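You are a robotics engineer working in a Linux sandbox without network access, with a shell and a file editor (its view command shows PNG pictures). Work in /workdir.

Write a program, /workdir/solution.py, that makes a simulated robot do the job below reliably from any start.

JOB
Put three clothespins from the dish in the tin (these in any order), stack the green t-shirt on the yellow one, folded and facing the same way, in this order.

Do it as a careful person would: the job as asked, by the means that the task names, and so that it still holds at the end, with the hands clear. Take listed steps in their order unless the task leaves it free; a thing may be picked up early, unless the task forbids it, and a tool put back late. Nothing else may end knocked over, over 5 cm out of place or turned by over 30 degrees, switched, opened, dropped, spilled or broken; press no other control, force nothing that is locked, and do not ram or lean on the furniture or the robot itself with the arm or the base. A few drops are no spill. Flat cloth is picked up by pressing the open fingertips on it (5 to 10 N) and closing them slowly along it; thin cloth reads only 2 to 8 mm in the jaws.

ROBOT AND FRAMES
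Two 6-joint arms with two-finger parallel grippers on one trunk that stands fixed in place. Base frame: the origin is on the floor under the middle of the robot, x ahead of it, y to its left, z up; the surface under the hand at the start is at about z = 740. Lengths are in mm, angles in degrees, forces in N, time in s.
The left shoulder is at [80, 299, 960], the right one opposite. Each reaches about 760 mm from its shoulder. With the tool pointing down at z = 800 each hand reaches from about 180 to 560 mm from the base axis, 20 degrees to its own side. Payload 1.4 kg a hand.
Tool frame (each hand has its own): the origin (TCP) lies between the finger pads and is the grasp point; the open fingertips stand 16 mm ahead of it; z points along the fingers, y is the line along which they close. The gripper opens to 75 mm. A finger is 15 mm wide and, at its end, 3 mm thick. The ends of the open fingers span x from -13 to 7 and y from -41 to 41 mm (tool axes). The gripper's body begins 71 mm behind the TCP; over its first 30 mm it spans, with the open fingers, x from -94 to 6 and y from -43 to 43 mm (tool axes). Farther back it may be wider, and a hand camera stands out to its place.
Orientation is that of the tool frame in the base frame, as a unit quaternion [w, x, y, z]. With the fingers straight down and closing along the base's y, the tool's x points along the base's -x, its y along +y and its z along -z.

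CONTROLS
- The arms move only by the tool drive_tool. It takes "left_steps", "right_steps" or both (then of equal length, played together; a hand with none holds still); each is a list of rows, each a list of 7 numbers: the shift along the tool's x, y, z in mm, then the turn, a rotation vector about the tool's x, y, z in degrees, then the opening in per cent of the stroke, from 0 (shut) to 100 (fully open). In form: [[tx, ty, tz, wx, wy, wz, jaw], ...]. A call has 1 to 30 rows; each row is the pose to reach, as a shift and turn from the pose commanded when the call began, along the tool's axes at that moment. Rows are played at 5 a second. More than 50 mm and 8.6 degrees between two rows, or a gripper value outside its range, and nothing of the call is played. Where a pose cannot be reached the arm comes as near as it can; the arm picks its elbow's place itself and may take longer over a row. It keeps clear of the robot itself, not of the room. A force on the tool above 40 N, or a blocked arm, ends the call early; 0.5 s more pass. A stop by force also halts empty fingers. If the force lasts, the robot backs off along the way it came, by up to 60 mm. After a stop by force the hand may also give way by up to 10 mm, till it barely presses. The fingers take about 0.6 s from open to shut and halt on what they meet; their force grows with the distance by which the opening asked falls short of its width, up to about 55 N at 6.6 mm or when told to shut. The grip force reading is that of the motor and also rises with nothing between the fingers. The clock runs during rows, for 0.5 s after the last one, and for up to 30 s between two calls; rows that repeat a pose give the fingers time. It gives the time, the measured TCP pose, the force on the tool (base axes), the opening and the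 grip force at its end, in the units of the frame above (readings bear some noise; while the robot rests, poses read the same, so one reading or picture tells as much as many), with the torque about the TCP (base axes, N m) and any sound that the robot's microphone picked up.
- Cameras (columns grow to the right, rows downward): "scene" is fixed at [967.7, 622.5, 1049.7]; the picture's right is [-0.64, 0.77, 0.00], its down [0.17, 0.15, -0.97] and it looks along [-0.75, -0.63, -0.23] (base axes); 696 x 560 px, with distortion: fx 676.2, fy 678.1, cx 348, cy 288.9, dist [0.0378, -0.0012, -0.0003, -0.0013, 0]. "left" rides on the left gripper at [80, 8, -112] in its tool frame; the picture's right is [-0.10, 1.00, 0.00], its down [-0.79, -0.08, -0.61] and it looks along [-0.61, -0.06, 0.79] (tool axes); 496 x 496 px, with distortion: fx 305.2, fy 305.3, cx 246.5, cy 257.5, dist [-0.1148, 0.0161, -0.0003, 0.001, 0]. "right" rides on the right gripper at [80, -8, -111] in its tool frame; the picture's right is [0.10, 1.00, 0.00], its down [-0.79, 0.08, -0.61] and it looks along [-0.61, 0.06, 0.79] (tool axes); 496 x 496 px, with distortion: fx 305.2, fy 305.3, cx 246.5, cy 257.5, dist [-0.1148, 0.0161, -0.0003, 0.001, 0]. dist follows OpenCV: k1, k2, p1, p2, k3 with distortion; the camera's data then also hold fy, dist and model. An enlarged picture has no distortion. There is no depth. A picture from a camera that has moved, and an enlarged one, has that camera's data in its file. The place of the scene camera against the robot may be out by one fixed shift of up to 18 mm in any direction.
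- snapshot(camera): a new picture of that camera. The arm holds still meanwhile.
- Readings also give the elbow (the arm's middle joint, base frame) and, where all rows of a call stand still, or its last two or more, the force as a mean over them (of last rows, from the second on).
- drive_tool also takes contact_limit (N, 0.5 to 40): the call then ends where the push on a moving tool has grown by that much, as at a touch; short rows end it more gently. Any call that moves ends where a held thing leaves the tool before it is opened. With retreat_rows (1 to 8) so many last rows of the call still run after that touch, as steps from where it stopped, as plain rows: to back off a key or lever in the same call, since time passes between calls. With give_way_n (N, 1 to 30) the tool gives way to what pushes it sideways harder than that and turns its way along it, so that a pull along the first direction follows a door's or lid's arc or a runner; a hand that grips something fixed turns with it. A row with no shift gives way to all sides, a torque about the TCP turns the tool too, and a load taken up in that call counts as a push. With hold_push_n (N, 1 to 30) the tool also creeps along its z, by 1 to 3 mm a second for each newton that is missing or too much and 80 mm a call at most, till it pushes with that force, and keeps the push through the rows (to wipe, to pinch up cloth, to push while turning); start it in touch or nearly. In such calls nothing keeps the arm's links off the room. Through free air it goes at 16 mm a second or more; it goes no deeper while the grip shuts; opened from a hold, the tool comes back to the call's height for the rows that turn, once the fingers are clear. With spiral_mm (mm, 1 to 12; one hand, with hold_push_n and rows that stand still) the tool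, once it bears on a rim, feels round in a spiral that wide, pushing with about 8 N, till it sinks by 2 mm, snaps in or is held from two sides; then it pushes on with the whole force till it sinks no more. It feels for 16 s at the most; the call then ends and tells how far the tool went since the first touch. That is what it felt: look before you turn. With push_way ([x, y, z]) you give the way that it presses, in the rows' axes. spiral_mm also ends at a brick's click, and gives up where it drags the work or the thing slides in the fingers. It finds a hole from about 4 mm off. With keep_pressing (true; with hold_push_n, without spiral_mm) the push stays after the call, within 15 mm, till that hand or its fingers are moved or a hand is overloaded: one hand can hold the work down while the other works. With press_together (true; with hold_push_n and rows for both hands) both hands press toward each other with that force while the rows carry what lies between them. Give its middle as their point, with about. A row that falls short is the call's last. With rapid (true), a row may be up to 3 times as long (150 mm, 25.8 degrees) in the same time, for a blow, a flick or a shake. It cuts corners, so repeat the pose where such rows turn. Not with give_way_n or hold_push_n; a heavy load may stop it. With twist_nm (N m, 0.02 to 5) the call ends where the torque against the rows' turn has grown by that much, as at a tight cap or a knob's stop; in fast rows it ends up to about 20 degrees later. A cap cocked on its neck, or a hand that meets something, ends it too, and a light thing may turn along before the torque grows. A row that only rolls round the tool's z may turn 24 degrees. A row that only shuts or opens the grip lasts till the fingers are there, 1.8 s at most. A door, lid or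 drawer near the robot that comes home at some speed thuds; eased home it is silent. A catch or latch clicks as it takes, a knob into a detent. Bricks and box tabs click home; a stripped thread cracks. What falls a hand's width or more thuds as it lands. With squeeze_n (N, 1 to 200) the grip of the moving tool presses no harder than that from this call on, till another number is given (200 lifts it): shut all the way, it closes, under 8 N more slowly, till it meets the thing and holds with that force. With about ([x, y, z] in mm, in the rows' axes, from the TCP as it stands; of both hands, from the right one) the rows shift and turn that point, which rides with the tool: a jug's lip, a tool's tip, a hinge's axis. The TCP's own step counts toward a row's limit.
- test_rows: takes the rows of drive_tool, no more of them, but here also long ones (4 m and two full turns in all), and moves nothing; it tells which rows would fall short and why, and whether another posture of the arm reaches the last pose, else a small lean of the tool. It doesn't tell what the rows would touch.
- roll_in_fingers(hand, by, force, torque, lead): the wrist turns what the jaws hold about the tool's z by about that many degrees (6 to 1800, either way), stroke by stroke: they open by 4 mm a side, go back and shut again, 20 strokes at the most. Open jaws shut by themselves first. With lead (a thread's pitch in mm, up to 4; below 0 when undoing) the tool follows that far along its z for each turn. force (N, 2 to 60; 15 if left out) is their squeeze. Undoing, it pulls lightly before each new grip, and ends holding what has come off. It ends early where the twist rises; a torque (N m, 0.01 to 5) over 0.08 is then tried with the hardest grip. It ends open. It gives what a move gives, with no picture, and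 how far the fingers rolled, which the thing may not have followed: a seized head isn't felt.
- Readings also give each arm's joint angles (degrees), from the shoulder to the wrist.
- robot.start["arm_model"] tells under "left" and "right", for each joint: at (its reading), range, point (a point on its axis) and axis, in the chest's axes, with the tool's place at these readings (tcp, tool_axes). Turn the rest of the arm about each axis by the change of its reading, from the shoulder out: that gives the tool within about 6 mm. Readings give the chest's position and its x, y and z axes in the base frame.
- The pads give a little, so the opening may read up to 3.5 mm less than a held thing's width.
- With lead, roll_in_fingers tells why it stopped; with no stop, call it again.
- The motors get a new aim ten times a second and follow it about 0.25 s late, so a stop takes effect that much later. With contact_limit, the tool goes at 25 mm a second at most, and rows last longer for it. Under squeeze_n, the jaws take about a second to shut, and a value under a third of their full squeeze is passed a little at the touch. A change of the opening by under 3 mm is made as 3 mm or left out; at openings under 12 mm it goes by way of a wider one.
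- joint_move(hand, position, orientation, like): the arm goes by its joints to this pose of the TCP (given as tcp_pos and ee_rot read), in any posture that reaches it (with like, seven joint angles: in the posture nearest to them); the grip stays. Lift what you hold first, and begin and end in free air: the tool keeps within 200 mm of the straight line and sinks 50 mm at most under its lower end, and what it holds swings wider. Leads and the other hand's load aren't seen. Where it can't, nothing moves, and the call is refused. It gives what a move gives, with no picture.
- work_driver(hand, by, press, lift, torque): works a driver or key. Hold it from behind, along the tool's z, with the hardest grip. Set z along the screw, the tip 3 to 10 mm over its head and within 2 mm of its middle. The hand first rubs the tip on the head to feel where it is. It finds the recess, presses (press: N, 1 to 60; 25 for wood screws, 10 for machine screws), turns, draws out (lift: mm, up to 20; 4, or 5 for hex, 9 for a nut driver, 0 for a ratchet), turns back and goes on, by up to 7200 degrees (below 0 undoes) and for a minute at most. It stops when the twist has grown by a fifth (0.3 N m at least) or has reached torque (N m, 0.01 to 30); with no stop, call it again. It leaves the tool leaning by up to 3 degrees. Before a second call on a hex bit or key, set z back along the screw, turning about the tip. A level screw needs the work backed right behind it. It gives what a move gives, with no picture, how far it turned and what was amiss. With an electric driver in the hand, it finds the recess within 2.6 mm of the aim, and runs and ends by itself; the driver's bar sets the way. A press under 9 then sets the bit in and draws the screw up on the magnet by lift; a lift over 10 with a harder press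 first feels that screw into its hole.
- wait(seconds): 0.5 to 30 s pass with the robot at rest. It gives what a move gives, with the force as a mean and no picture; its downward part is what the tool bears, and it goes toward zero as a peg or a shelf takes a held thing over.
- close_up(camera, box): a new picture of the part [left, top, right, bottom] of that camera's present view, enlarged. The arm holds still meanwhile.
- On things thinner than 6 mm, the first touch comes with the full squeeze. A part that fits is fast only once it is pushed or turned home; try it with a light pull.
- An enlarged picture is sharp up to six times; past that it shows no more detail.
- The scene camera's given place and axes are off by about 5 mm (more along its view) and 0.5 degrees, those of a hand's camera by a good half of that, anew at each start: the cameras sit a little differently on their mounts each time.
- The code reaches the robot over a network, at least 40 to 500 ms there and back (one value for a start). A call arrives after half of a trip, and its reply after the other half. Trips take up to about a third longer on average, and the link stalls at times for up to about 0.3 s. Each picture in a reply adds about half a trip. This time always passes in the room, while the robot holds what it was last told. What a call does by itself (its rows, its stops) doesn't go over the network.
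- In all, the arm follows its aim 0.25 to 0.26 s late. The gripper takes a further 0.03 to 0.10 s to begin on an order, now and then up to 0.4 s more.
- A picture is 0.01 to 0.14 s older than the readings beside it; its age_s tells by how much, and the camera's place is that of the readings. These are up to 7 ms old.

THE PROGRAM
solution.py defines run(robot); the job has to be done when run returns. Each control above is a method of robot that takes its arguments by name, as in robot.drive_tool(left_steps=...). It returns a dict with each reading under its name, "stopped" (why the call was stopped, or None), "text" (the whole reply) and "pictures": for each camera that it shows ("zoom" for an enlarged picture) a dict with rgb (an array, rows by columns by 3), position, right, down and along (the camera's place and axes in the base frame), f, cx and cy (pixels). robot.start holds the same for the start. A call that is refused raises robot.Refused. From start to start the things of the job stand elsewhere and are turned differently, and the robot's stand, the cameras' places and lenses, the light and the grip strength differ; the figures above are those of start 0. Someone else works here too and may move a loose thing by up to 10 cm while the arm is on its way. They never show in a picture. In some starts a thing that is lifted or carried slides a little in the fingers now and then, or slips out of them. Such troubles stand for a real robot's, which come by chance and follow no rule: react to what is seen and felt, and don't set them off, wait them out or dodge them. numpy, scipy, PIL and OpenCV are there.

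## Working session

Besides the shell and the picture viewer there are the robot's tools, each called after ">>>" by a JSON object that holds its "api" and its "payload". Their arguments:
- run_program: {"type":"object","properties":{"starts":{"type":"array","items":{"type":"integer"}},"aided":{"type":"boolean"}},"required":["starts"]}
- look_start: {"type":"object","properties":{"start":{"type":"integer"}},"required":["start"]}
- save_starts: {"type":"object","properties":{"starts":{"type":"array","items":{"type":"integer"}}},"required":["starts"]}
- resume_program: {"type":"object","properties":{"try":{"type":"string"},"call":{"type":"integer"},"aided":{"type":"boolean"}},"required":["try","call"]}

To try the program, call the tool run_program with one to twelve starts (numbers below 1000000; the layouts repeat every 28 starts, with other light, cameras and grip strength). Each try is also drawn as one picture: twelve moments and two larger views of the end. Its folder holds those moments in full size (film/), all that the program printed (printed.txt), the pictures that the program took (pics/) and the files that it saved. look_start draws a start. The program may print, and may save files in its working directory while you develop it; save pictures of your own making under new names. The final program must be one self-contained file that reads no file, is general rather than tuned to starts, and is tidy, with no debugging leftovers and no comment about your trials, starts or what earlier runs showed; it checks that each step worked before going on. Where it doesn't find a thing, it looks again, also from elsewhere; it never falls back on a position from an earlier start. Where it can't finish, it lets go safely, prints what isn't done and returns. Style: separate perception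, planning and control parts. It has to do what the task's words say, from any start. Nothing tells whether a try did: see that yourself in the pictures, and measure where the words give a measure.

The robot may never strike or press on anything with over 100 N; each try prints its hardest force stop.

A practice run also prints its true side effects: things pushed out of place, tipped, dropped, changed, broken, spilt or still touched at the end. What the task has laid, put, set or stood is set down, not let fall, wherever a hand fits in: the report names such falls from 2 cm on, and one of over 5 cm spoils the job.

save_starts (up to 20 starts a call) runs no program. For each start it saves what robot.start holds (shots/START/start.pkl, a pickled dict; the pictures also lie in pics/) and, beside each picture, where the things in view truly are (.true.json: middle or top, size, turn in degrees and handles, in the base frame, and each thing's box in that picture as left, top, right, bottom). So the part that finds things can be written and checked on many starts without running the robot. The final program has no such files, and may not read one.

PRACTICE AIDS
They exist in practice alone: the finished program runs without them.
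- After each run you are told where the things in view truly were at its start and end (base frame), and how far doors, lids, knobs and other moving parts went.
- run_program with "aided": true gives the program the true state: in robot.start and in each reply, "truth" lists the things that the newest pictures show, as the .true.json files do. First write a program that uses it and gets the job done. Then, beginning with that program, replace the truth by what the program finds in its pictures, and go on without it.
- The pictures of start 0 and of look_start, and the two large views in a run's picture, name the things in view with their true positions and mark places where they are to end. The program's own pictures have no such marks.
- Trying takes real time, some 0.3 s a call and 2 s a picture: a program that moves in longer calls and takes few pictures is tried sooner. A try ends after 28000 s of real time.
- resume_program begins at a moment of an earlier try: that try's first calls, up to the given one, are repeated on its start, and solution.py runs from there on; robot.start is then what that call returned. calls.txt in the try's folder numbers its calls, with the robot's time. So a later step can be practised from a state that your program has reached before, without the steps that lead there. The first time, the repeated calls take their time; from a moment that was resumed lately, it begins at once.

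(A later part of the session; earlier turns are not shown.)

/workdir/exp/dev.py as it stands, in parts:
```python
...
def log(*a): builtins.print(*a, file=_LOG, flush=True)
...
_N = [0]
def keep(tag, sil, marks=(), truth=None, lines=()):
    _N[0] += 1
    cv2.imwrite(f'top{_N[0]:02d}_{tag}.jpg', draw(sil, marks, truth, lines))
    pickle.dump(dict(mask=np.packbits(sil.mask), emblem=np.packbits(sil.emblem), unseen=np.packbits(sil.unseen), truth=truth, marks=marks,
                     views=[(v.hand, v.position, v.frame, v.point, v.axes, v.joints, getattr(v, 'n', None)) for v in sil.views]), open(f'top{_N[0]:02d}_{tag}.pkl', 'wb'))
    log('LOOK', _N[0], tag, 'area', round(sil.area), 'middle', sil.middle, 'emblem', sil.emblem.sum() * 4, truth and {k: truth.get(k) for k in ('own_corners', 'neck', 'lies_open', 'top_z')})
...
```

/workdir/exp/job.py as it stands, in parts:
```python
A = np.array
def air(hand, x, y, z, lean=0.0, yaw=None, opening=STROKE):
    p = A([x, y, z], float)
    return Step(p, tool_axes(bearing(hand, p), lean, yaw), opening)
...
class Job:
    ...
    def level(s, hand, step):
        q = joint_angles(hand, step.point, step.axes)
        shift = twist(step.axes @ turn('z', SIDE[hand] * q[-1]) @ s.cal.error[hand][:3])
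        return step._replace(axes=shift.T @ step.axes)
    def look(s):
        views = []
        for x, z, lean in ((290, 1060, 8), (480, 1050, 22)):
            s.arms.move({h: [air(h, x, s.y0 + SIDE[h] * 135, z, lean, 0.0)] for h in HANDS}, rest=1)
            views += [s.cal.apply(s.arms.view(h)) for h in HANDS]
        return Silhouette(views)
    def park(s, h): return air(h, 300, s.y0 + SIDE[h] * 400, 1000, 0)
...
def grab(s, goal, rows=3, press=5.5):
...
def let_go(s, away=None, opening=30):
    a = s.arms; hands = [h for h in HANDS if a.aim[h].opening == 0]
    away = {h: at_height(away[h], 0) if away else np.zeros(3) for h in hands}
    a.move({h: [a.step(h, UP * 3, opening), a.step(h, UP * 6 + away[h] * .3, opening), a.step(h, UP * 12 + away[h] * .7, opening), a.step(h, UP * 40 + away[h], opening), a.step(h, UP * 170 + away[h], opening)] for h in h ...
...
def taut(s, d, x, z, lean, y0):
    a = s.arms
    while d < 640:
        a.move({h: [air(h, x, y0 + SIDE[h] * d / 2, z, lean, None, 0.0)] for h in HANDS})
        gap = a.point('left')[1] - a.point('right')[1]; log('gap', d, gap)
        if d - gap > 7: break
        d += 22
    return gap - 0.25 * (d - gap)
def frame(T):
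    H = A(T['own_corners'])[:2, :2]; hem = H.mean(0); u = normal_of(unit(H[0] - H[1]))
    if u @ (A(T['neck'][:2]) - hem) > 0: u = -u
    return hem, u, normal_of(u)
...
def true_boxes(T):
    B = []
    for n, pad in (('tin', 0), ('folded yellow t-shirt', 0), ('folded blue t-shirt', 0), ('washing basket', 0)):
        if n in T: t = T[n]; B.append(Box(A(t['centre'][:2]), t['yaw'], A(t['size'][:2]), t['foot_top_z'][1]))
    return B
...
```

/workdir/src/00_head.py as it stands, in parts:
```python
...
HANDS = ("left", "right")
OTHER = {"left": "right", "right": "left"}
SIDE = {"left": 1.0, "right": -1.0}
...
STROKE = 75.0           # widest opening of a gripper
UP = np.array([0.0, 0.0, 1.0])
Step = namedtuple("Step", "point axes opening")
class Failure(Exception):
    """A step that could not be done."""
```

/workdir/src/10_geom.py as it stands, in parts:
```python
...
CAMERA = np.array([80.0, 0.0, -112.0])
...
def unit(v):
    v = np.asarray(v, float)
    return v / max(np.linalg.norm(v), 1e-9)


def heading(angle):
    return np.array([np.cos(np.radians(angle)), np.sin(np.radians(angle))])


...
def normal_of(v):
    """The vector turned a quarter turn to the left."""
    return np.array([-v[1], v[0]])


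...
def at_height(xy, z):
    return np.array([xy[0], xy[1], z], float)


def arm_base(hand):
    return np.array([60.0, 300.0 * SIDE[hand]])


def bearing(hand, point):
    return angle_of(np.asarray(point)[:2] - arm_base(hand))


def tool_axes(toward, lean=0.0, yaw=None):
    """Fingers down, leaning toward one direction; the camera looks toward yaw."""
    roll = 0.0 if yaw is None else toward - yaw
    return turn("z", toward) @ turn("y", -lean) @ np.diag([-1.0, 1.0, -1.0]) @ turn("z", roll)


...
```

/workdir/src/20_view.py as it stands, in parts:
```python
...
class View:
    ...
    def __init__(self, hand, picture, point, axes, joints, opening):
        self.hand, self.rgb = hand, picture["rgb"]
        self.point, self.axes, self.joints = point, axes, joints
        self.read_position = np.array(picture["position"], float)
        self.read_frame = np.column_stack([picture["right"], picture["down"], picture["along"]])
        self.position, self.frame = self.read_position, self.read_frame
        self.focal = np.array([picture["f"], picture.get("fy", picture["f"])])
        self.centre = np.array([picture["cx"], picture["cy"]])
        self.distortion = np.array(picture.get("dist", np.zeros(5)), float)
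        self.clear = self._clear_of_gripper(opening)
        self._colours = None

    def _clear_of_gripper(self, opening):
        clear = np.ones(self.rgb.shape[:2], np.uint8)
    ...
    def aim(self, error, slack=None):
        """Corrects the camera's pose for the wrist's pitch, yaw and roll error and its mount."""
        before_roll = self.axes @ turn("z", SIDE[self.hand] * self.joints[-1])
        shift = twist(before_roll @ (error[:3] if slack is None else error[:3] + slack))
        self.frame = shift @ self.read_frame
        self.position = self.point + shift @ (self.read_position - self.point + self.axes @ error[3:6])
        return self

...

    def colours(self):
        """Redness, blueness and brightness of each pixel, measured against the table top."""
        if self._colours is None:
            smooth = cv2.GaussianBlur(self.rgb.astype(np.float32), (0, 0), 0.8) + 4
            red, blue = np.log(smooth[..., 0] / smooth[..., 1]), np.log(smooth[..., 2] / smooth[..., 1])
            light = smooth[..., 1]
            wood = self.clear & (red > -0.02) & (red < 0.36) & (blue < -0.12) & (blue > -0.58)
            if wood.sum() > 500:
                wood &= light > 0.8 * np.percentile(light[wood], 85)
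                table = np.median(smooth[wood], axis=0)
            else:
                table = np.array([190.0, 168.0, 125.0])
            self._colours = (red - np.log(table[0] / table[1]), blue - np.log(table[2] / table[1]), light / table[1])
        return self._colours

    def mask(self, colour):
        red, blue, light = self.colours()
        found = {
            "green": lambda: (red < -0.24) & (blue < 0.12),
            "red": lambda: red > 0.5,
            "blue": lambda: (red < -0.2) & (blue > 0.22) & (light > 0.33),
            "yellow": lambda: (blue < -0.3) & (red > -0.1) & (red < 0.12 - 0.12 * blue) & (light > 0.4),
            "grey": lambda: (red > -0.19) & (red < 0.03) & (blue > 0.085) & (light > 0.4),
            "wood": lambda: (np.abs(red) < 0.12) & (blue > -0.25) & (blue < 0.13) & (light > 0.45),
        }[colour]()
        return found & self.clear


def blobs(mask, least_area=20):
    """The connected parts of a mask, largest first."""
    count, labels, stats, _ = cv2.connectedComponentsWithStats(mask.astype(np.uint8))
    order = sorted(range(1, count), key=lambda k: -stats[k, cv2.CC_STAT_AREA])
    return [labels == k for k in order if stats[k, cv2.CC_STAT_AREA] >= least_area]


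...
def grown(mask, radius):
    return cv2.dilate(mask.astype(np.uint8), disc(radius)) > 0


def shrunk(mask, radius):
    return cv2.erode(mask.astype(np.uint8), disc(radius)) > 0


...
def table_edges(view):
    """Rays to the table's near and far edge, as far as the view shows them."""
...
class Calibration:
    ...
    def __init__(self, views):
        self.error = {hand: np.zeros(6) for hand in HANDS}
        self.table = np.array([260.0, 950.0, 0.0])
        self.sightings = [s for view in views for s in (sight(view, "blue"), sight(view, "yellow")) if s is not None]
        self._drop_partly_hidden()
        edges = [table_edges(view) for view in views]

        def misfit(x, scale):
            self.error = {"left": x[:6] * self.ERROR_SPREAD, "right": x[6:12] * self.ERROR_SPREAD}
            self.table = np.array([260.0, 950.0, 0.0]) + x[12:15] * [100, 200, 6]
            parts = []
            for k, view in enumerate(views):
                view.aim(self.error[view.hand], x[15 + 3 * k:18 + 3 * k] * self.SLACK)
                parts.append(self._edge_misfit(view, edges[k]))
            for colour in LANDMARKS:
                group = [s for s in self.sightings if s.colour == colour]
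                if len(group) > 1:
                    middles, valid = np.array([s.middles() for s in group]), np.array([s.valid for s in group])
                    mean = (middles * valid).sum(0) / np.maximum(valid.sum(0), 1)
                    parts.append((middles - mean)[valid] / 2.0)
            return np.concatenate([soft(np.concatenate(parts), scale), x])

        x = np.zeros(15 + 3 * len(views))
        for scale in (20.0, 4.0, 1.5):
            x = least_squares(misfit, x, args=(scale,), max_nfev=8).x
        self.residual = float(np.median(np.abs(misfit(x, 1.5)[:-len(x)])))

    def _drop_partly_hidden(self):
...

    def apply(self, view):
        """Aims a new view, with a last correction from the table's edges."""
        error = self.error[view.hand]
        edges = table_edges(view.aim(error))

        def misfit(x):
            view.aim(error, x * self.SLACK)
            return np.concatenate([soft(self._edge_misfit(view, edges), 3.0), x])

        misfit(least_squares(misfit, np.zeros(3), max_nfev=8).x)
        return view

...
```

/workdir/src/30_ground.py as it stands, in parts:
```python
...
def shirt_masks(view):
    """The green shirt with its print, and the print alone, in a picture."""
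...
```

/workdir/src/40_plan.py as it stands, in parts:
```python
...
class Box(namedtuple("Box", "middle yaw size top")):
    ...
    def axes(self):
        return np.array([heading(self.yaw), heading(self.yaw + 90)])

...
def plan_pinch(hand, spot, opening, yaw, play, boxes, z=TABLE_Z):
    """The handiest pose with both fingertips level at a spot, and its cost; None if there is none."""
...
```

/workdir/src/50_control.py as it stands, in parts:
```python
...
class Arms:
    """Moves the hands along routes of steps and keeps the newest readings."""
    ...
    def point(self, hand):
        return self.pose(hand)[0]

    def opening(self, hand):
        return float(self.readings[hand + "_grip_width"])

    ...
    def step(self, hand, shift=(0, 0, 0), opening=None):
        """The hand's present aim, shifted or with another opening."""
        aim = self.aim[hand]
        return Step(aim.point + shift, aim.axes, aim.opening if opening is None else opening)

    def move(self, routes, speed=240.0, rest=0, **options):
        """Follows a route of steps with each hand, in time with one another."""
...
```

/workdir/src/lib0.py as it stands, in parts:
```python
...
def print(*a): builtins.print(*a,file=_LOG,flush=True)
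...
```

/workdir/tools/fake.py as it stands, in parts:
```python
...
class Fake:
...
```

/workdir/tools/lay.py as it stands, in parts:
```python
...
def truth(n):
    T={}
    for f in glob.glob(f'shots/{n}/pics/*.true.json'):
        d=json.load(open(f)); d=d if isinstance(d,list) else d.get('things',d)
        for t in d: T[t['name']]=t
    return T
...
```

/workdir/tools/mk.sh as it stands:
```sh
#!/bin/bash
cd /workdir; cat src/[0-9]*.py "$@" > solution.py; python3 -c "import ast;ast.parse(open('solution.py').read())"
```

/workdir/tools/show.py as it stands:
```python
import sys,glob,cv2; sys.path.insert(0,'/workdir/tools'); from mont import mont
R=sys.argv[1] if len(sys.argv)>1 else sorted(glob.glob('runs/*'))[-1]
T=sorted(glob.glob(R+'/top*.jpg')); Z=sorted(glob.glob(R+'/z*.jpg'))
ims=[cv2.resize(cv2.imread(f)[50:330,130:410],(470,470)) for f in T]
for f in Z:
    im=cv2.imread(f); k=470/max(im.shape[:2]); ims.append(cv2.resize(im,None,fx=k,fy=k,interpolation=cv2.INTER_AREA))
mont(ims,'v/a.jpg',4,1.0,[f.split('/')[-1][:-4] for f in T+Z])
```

```bash
cd /workdir; rm v/a.jpg; python3 tools/show.py; tail -32 runs/018_start20/log.txt | cut -c1-420
```

```text
#6 t=317.5 real=8 rows=5 L [361.6 332.5 979.3] w75.0 F[ 1.2 -0.2  1.8] R [ 341.4 -328.9  999.8] w75.0 F[-3.2  0.8 -1.8] 
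#9 t=320.3 real=14 rows=9 L [400.7 201.6 929. ] w75.0 F[-2.2  0.7 -0.3] R [ 380.  -198.9  949.8] w75.0 F[-0.6  0.1  0.1] 
#12 t=323.4 real=20 rows=10 L [302.9 282.6 998.8] w75.0 F[ 0.8 -0.6  0.8] R [ 299.6  -59.4 1038.4] w75.0 F[-0.4 -0.2 -0.4] 
cal {'left': array([-0.7,  0. , -3.8, -3. ,  0.7, -1.9]), 'right': array([ 0.4,  1.7, -0.9, -0.7, -2.4,  0.6])} [ 271.6 1113.8    0. ] 0.24952952507113377
lane (-333.0, 133.0)
push lean -8
#16 t=330.5 real=31 rows=18 R [ 438.2 -572.   807.2] w75.0 F[ 0.5 -1.1  1. ] 
#17 t=334.2 real=36 rows=15 R [ 438.  -434.1  762. ] w75.0 F[ 2.8 -1.8 -0.8] 
#18 t=335.8 real=38 rows=5 R [ 439.5 -460.7  915.2] w75.0 F[-4.2  2.9 -0.8] 
#19 t=338.9 real=40 rows=12 L [ 290.5   37.7 1058. ] w75.0 F[-4.4  4.4 -4.6] R [ 289.8 -234.6 1057.8] w75.0 F[ 0.2  1.  -2. ] 
#22 t=340.9 real=43 rows=5 L [ 480.7   37.3 1047.3] w75.0 F[ 7.5 -4.2  4. ] R [ 478.8 -234.5 1049.8] w75.0 F[-4.1 -0.2 -2.4] 
LOOK 1 packet area 37380 middle [ 349.9 -128.3] emblem 0 {'own_corners': [[272.0, -101.0, 778.0], [294.0, -184.0, 775.0], [346.0, -135.0, 764.0], [348.0, -160.0, 748.0]], 'neck': [265.0, -143.0, 729.0], 'lies_open': 0.25, 'top_z': 795.0}
name {'name': 'folded yellow t-shirt', 'centre': [429.0, -333.0, 771.0], 'size': [189.0, 229.0, 21.0], 'yaw': -86.0, 'tilt': 0, 'foot_top_z': [761.0, 782.0]} {'name': 'folded blue t-shirt', 'centre': [430.0, -329.0, 750.0], 'size': [189.0, 229.0, 21.0], 'yaw': -87.0, 'tilt': 0, 'foot_top_z': [738.0, 762.0]}
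#25 t=346.2 real=50 rows=14 L [425.7 -33.  802.6] w50.1 F[-0.3 -0.7  2.3] R [ 441.6 -203.7  802.5] w51.6 F[-0.6  0.2  1.3] 
#26 t=347.4 real=56 rows=3 L [426.3 -36.2 761.7] w50.1 F[ 1.8  2.3 15.7] R [ 440.6 -202.   760. ] w51.6 F[-1.4 -2.4 21.1] 
pinch gap {'left': array([ 1.3, -1.3,  9.8]), 'right': array([0.8, 1.2, 8.1])}
#27 t=349.2 real=69 rows=6 L [425.1 -38.3 768.3] w6.3 F[ 3.  -2.4 -1. ] R [ 434.5 -201.2  765.9] w6.0 F[ 2.3 -0.4 -1.2] 
GOT {'left': 6.3, 'right': 6.0}
#29 t=352.5 real=94 rows=12 L [ 305.9  -43.7 1053.9] w6.3 F[-4.2  4.  -3.9] R [ 319.9 -214.5 1052.7] w6.0 F[-2.2  0.  -3.5] 
#31 t=359.3 real=140 rows=29 L [ 322.2 -259.   816.3] w6.0 F[ 4.3 -6.7  3.2] R [ 333.8 -422.8  810. ] w5.7 F[ 2.2 -0.8  2.9] 
#32 t=361.5 real=152 rows=7 L [ 301.6 -211.5  995. ] w60.0 F[ 3.  -7.2  1.5] R [ 324.2 -462.2  999.2] w60.3 F[ 0.2  1.4 -1.9] 
#33 t=365.0 real=154 rows=12 L [302.4 301.5 998.6] w74.7 F[-0.7  0.4  0. ] 
#34 t=367.9 real=157 rows=11 R [ 360.9 -332.4  998.6] w73.8 F[-3.9  0.1 -2.3] 
#37 t=371.3 real=161 rows=12 R [ 409.3 -141.7  899.2] w73.8 F[-3.9 -2.3 -0.6] 
{'name': 'green t-shirt', 'centre': [395.0, -329.0, 794.0], 'corners': [[316.0, -423.0, 802.0], [509.0, -442.0, 770.0], [490.0, -225.0, 786.0], [300.0, -242.0, 799.0]], 'top_z': 818.0, 'own_corners': [[493.0, -234.0, 779.0], [497.0, -440.0, 765.0], [418.0, -357.0, 787.0], [428.0, -351.0, 802.0]], 'lies_open': 0.3, 'neck': [497.0, -320.0, 785.0]}
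push lean -8
#40 t=377.2 real=168 rows=24 R [ 421.3 -198.5  805.9] w73.8 F[1.7 0.7 0.9] 
#41 t=380.6 real=186 rows=14 R [ 425.7 -331.   761.6] w73.8 F[ 2.2  2.  -1.3] 
#42 t=382.3 real=192 rows=5 R [ 423.9 -303.4  914.2] w73.8 F[-0.6  0.3 -1.8] 
#43 t=385.5 real=194 rows=13 R [ 364.  -437.6  997.9] w73.8 F[-4.   0.7 -2.3] 
#46 t=389.1 real=200 rows=13 R [ 413.3 -246.9  899.4] w73.8 F[-2.2 -2.  -0.3] 
{'name': 'green t-shirt', 'centre': [396.0, -429.0, 794.0], 'corners': [[314.0, -521.0, 801.0], [508.0, -544.0, 769.0], [496.0, -325.0, 783.0], [303.0, -340.0, 799.0]], 'top_z': 818.0, 'own_corners': [[498.0, -336.0, 778.0], [496.0, -542.0, 764.0], [419.0, -457.0, 787.0], [429.0, -452.0, 802.0]], 'lies_open': 0.3, 'neck': [499.0, -422.0, 784.0]}
```

View /workdir/v/a.jpg

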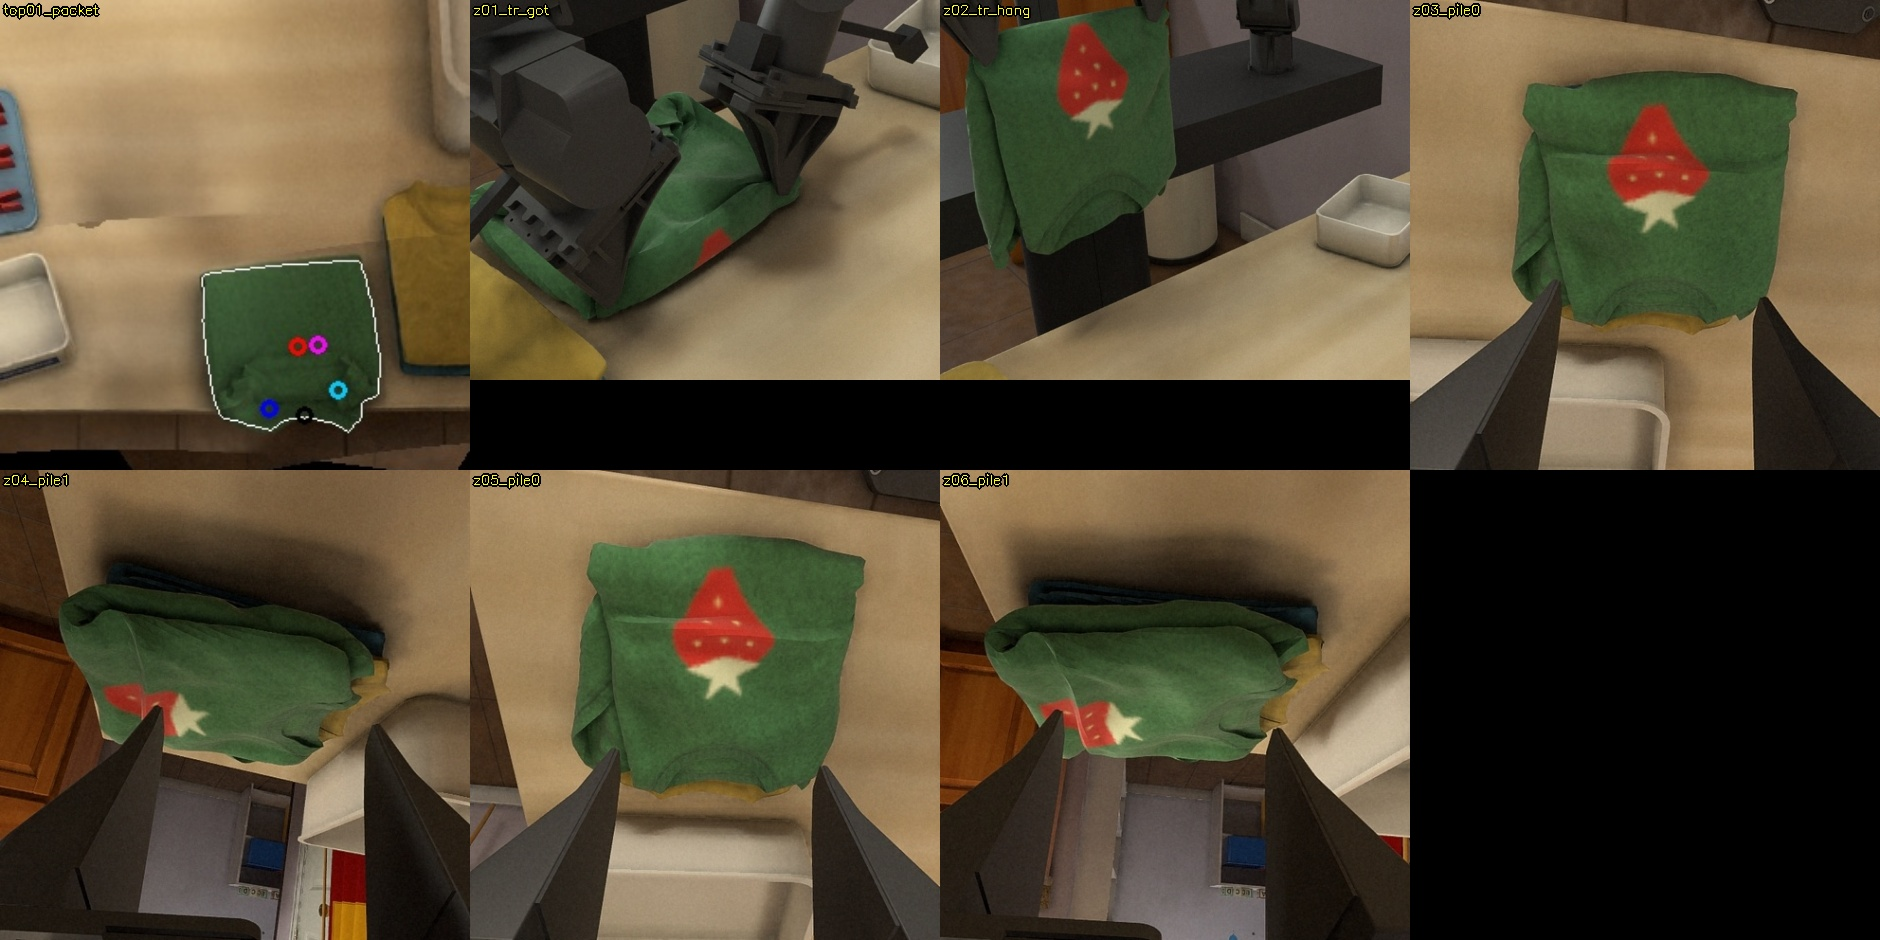

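```bash
cd /workdir; python3 - <<'EOF'
s=open('src/20_view.py').read()
old=s[s.index("    def colours(self):"):s.index("    def mask(self, colour):")]
new='''    def find_table_colour(self):
        smooth = self.rgb.astype(np.float32) + 4
        red, blue = np.log(smooth[..., 0] / smooth[..., 1]), np.log(smooth[..., 2] / smooth[..., 1])
        wood = self.clear & (red > -0.02) & (red < 0.36) & (blue < -0.12) & (blue > -0.58)
        if wood.sum() < 500:
            return np.array([190.0, 168.0, 125.0])
        wood &= smooth[..., 1] > 0.8 * np.percentile(smooth[wood, 1], 85)
        return np.median(smooth[wood], axis=0)

    def colours(self):
        """Redness, blueness and brightness of each pixel, measured against the table top."""
        if self._colours is None:
            if self.table_colour is None:
                self.table_colour = self.find_table_colour()
            shade = (cv2.GaussianBlur(self.rgb.astype(np.float32), (0, 0), 0.8) + 4) / self.table_colour
            self._colours = np.log(shade[..., 0] / shade[..., 1]), np.log(shade[..., 2] / shade[..., 1]), shade[..., 1]
        return self._colours

'''
s=s.replace(old,new).replace("        self._colours = None\n\n    def _clear","        self.table_colour = self._colours = None\n\n    def _clear")
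s=s.replace('''        self._drop_partly_hidden()
        edges''','''        self.table_colour = {hand: np.median([v.table_colour for v in views if v.hand == hand], axis=0) for hand in HANDS}
        self._drop_partly_hidden()
        edges''')
old=s[s.index("    def apply(self, view):"):s.index("        def misfit(x):\n            view.aim(error")]
new='''    def apply(self, view):
        """Aims a new view and tells it the table's colour."""
        view.table_colour = self.table_colour[view.hand]
        return view.aim(self.error[view.hand])

    def refine(self, view):
        """Aims a view of the table, with a last correction from the table's edges."""
        error, edges = self.error[view.hand], table_edges(self.apply(view))

'''
s=s.replace(old,new); open('src/20_view.py','w').write(s)
s=open('exp/job.py').read(); s=s.replace('s.cal.apply(s.arms.view(h))','s.cal.refine(s.arms.view(h))'); open('exp/job.py','w').write(s)
s=open('src/30_ground.py').read()
s=s.rstrip()+'''


def sample(view, image, points):
    """The values that a picture or mask has where the view shows some points; 0 outside of it."""
    pixels = np.round(view.pixels(points)).astype(int)
    inside = np.all((pixels >= 0) & (pixels < image.shape[::-1]), axis=-1)
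    inside &= (points - view.position) @ view.frame[:, 2] > 30
    pixels = pixels * inside[..., None]
    return image[pixels[..., 1], pixels[..., 0]] * inside


def lowest_height(view, holder):
    """How far down the shirt hangs from a hand, by one view from the side."""
    across = np.append(normal_of(unit(holder[:2] - view.position[:2])), 0.0)
    drop, side = np.mgrid[0:640:3, -150:150:3]
    points = holder + side[..., None] * across - drop[..., None] * UP
    parts = blobs(sample(view, shirt_masks(view)[0], points), 60)
    if not parts:
        raise Failure("no t-shirt hangs from the hand")
    return points[parts[0], 2].min()


def lowest_corner(views, holder, height, depth=24.0):
    """The place some way above the lowest point of the hanging shirt, carved out by several views."""
    offsets = np.moveaxis(np.mgrid[-140:140:4, -140:140:4, -64:100:4], 0, -1)
    points = at_height(holder, height) + offsets
    solid, seen = np.ones(points.shape[:3], bool), np.zeros(points.shape[:3], int)
    for view in views:
        clear = sample(view, view.clear, points)
        solid &= sample(view, grown(shirt_masks(view)[0], 3), points) | ~clear
        seen += clear
    cloud = points[solid & (seen == len(views))]
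    if len(cloud) < 60:
        raise Failure("the t-shirt's lowest corner is not to be seen")
    cloud = cloud[np.argsort(cloud[:, 2], kind="stable")]
    tip = cloud[5:25][np.linalg.norm(cloud[5:25, None] - cloud[:40], axis=-1).sum(1).argmin()]
    near = cloud[(np.linalg.norm(cloud[:, :2] - tip[:2], axis=1) < 28) & (cloud[:, 2] < tip[2] + depth)]
    return at_height(near.mean(0), tip[2] + depth - 6)


'''
open('src/30_ground.py','w').write(s)
EOF
cat > exp/e10.py <<'EOF'
HANG_Z, TIP_Z = 1400.0, 915.0
def hang_spot(h): return A([450., 70 * SIDE[h]])
def side_step(h, p, lean=90.0, opening=0.0): return Step(A(p, float), tool_axes(bearing(h, p), lean), opening)
def view_step(h, spot, z, dist, lean, off=0.0):
    az = bearing(h, spot) - SIDE[h] * off; axes = tool_axes(az, lean)
    return Step(at_height(spot - heading(az) * dist, z) - axes @ CAMERA, axes, STROKE)
def save_air(tag, views, p):
    ims = []
    for v in views:
        im = np.ascontiguousarray(v.rgb[..., ::-1]); m = shirt_masks(v)[0]; im[m & ~shrunk(m, 1)] = 255
        cv2.circle(im, tuple(int(c) for c in v.pixels(p)), 6, (0, 0, 255), 2); ims.append(cv2.resize(im[::-1, ::-1], (330, 330), interpolation=cv2.INTER_AREA))
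    _N[0] += 1; cv2.imwrite(f'air{_N[0]:02d}_{tag}.jpg', np.hstack(ims))
def regrasp(j, H):
    a = j.arms; R = OTHER[H]; spot = hang_spot(H); tr = lambda: j.r.truth.get('green t-shirt')
    a.move({R: [view_step(R, spot, 1000, 330, 65)]}, rest=2)
    v0 = j.cal.apply(a.view(R)); low = lowest_height(v0, a.point(H)); L = a.point(H)[2] - low; log('HANG', H, 'L', L, tr())
    tipz = max(low, TIP_Z) if low < 1000 else 1000
    a.move({H: [side_step(H, a.aim[H].point + UP * (tipz - low))], R: [view_step(R, spot, tipz, 280, 75, -35)]}, speed=160, rest=3)
    for attempt in range(3):
        views = []
        for off in (-35, 28, 0):
            if views or attempt: a.move({R: [view_step(R, spot, tipz, 280, 75, off)]}, rest=1)
            views.append(j.cal.apply(a.view(R)))
        g = lowest_corner(views, a.point(H), tipz); log('CORNER', g, tr()['own_corners'], tr()['neck']); save_air(H, [v0] + views, g)
        ax = tool_axes(bearing(R, g), 98); w = ax[:, 2]
        S = lambda d, o: j.level(R, Step(g + w * d, ax, o))
        a.move({R: [S(-90, STROKE), S(4, STROKE)]}, speed=130, rest=1)
        try: a.move({R: [S(6, 50), S(4, 25), S(6, 0), S(4, 0), S(6, 0)]})
        except Failure as e: log('closing', e); a.move({R: [a.step(R, w * 2, 0.), a.step(R, w * 0, 0.), a.step(R, w * 2, 0.)]})
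        log('GOT air', R, a.opening(R), a.point(R) - g)
        if a.opening(R) > 1.2: return a.point(H)[2] - g[2]
        a.move({R: [S(-4, STROKE), S(-10, STROKE), S(-100, STROKE)]})
    raise Failure('no corner')
def level_out(j, L):
    w = np.clip(0.75 * L, 190, 320); j.arms.move({h: [side_step(h, [450, SIDE[h] * w / 2, 1270], 85)] for h in HANDS})
def swap(j, H, L):
    a = j.arms; R = OTHER[H]; level_out(j, L); dz = np.sqrt(max((0.88 * L) ** 2 - 170 ** 2, 0)); top = at_height(hang_spot(R), HANG_Z)
    a.move({R: [side_step(R, top)], H: [side_step(H, top + [-20, SIDE[H] * 170, -dz], 80)]})
    w = a.aim[H].axes[:, 2]
    a.move({H: [a.step(H, -w * 5, 40), a.step(H, -w * 15, STROKE), Step(a.aim[H].point - w * 70, tool_axes(bearing(H, a.aim[H].point), 65), STROKE)]})
def lay_toward(j, d, depth, x_end):
    a = j.arms; e = min(d, j.lane[1] - j.lane[0] - 70); xs = min(x_end + depth + 50, 700)
    W = [(d, xs, 740 + depth + 70, 80), (d, xs, 740 + depth - 15, 75), (d, xs - 70, 740 + depth - 45, 65), (d, x_end + 110, 885, 30), ((d + e) / 2, x_end + 30, 820, 10), (e, x_end, 772, 0)]
    a.move({h: [air(h, x, j.y0 + SIDE[h] * w / 2, z, lean, None, 0.0) for w, x, z, lean in W] for h in HANDS}, speed=200)
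    ends = {h: a.point(h)[:2] for h in HANDS}
    let_go(j, {h: A([-10., SIDE[h] * 5]) for h in HANDS}, 40)
    return ends
def spot_pinch(j, h, sil, tip, opening=40):
    p = sil.inside(tip, 16); w = unit(p - tip)
    for d in range(0, 50, 4):
        r = plan_pinch(h, p + w * d, opening, bearing(h, p), 40, true_boxes(j.r.truth))
        if r: log('pinch_at', h, p, d, r[1]); return r[0]
    raise Failure('no pinch')
def go(robot):
    j = Job(robot); a = j.arms; tr = lambda: robot.truth.get('green t-shirt'); j.scene = robot.snapshot(camera='scene')['pictures']['scene']
    sil = j.look(); H = 'left' if sil.middle[1] > 0 else 'right'; tip = sil.tip(unit(arm_base(H) - sil.middle)); keep('heap', sil, [tip], tr())
    if not grab(j, {H: spot_pinch(j, H, sil, tip, 50)}): raise Failure('missed')
    a.move({H: [air(H, *sil.middle, 1000, 30, None, 0.), side_step(H, at_height(hang_spot(H), 1250), 75), side_step(H, at_height(hang_spot(H), HANG_Z))]})
    for k in range(5):
        L = regrasp(j, H); log('LENGTH', k, L)
        if k and L > 435: break
        swap(j, H, L); H = OTHER[H]
    level_out(j, L); d = taut(j, L - 45, 480, 1250, 75, j.y0); log('TAUT', d); peek(j, 'diag', A([480, j.y0, 1080]), 330)
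    ends = lay_toward(j, d, 320, 305)
    sil = j.look(); far = sil.tip(A([1., 0])); E = {h: sil.outline[np.linalg.norm(sil.outline - (ends[h] + [-25, SIDE[h] * 40]), axis=1).argmin()] for h in HANDS}
    hs = max(HANDS, key=lambda h: np.linalg.norm(E[h] - far)); P = {hs: E[hs], OTHER[hs]: far}; keep('diag', sil, list(P.values()), tr())
    if not grab(j, {h: spot_pinch(j, h, sil, P[h]) for h in HANDS}): raise Failure('missed')
    a.move({h: [air(h, x, j.y0 + SIDE[h] * w / 2, z, lean, None, 0.0) for w, x, z, lean in ((280, 450, 1000, 30), (300, 480, 1250, 75))] for h in HANDS})
    d = taut(j, 320, 480, 1250, 75, j.y0); log('TAUT', d); peek(j, 'pair', A([480, j.y0, 1080]), 330)
    lay_toward(j, d, 370, 275)
    sil = j.look(); keep('pair', sil, [], tr())
EOF
tools/mk.sh exp/dev.py exp/job.py exp/e10.py
cat > /tmp/d.py <<'EOF'
exec(open('/workdir/tools/fake.py').read())
class J(Job):
    def __init__(s): s.r=Fake(); s.r.truth={'green t-shirt':dict(own_corners=0,neck=0)}; s.arms=Arms(s.r); s.y0=-100; s.cal=type('C',(),dict(error={h:np.zeros(6) for h in HANDS},apply=staticmethod(lambda v:v)))
peek=save_air=lambda *a,**k:None; log=lambda *a:None; Arms.view=lambda s,h:None
for y0 in (-130,100):
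 for H in HANDS:
  for L in (250,380,510):
    j=J(); j.y0=y0; j.lane=(y0-220,y0+220); a=j.arms
    a.move({h:[j.park(h)] for h in HANDS})
    a.move({H: [air(H, 490,y0, 1000, 30, None, 0.), side_step(H, at_height(hang_spot(H), 1250), 75), side_step(H, at_height(hang_spot(H), HANG_Z))]})
    lowest_height=lambda v,p:p[2]-L; lowest_corner=lambda v,p,z:at_height(p[:2]+[30,-30],z+18)
    l=regrasp(j,H); swap(j,H,l); l=regrasp(j,OTHER[H]); level_out(j,l); print(y0,H,L,l,j.r.t)
    a.move({h: [air(h, 480, y0 + SIDE[h] * 240, 1250, 75, None, 0.0)] for h in HANDS}); lay_toward(j,L-30,370,275)
EOF
python3 /tmp/d.py
```

```text
-130 left 250 231.99999999999977 44.4
-130 left 380 362.0 44.199999999999996
-130 left 510 492.0 44.800000000000004
-130 right 250 232.0 43.400000000000006
-130 right 380 362.0 43.2
-130 right 510 492.0 43.800000000000004
100 left 250 231.99999999999977 42.6
100 left 380 362.0 42.4
100 left 510 492.0 43.0
100 right 250 232.0 43.400000000000006
100 right 380 362.0 43.2
100 right 510 492.0 43.800000000000004
```

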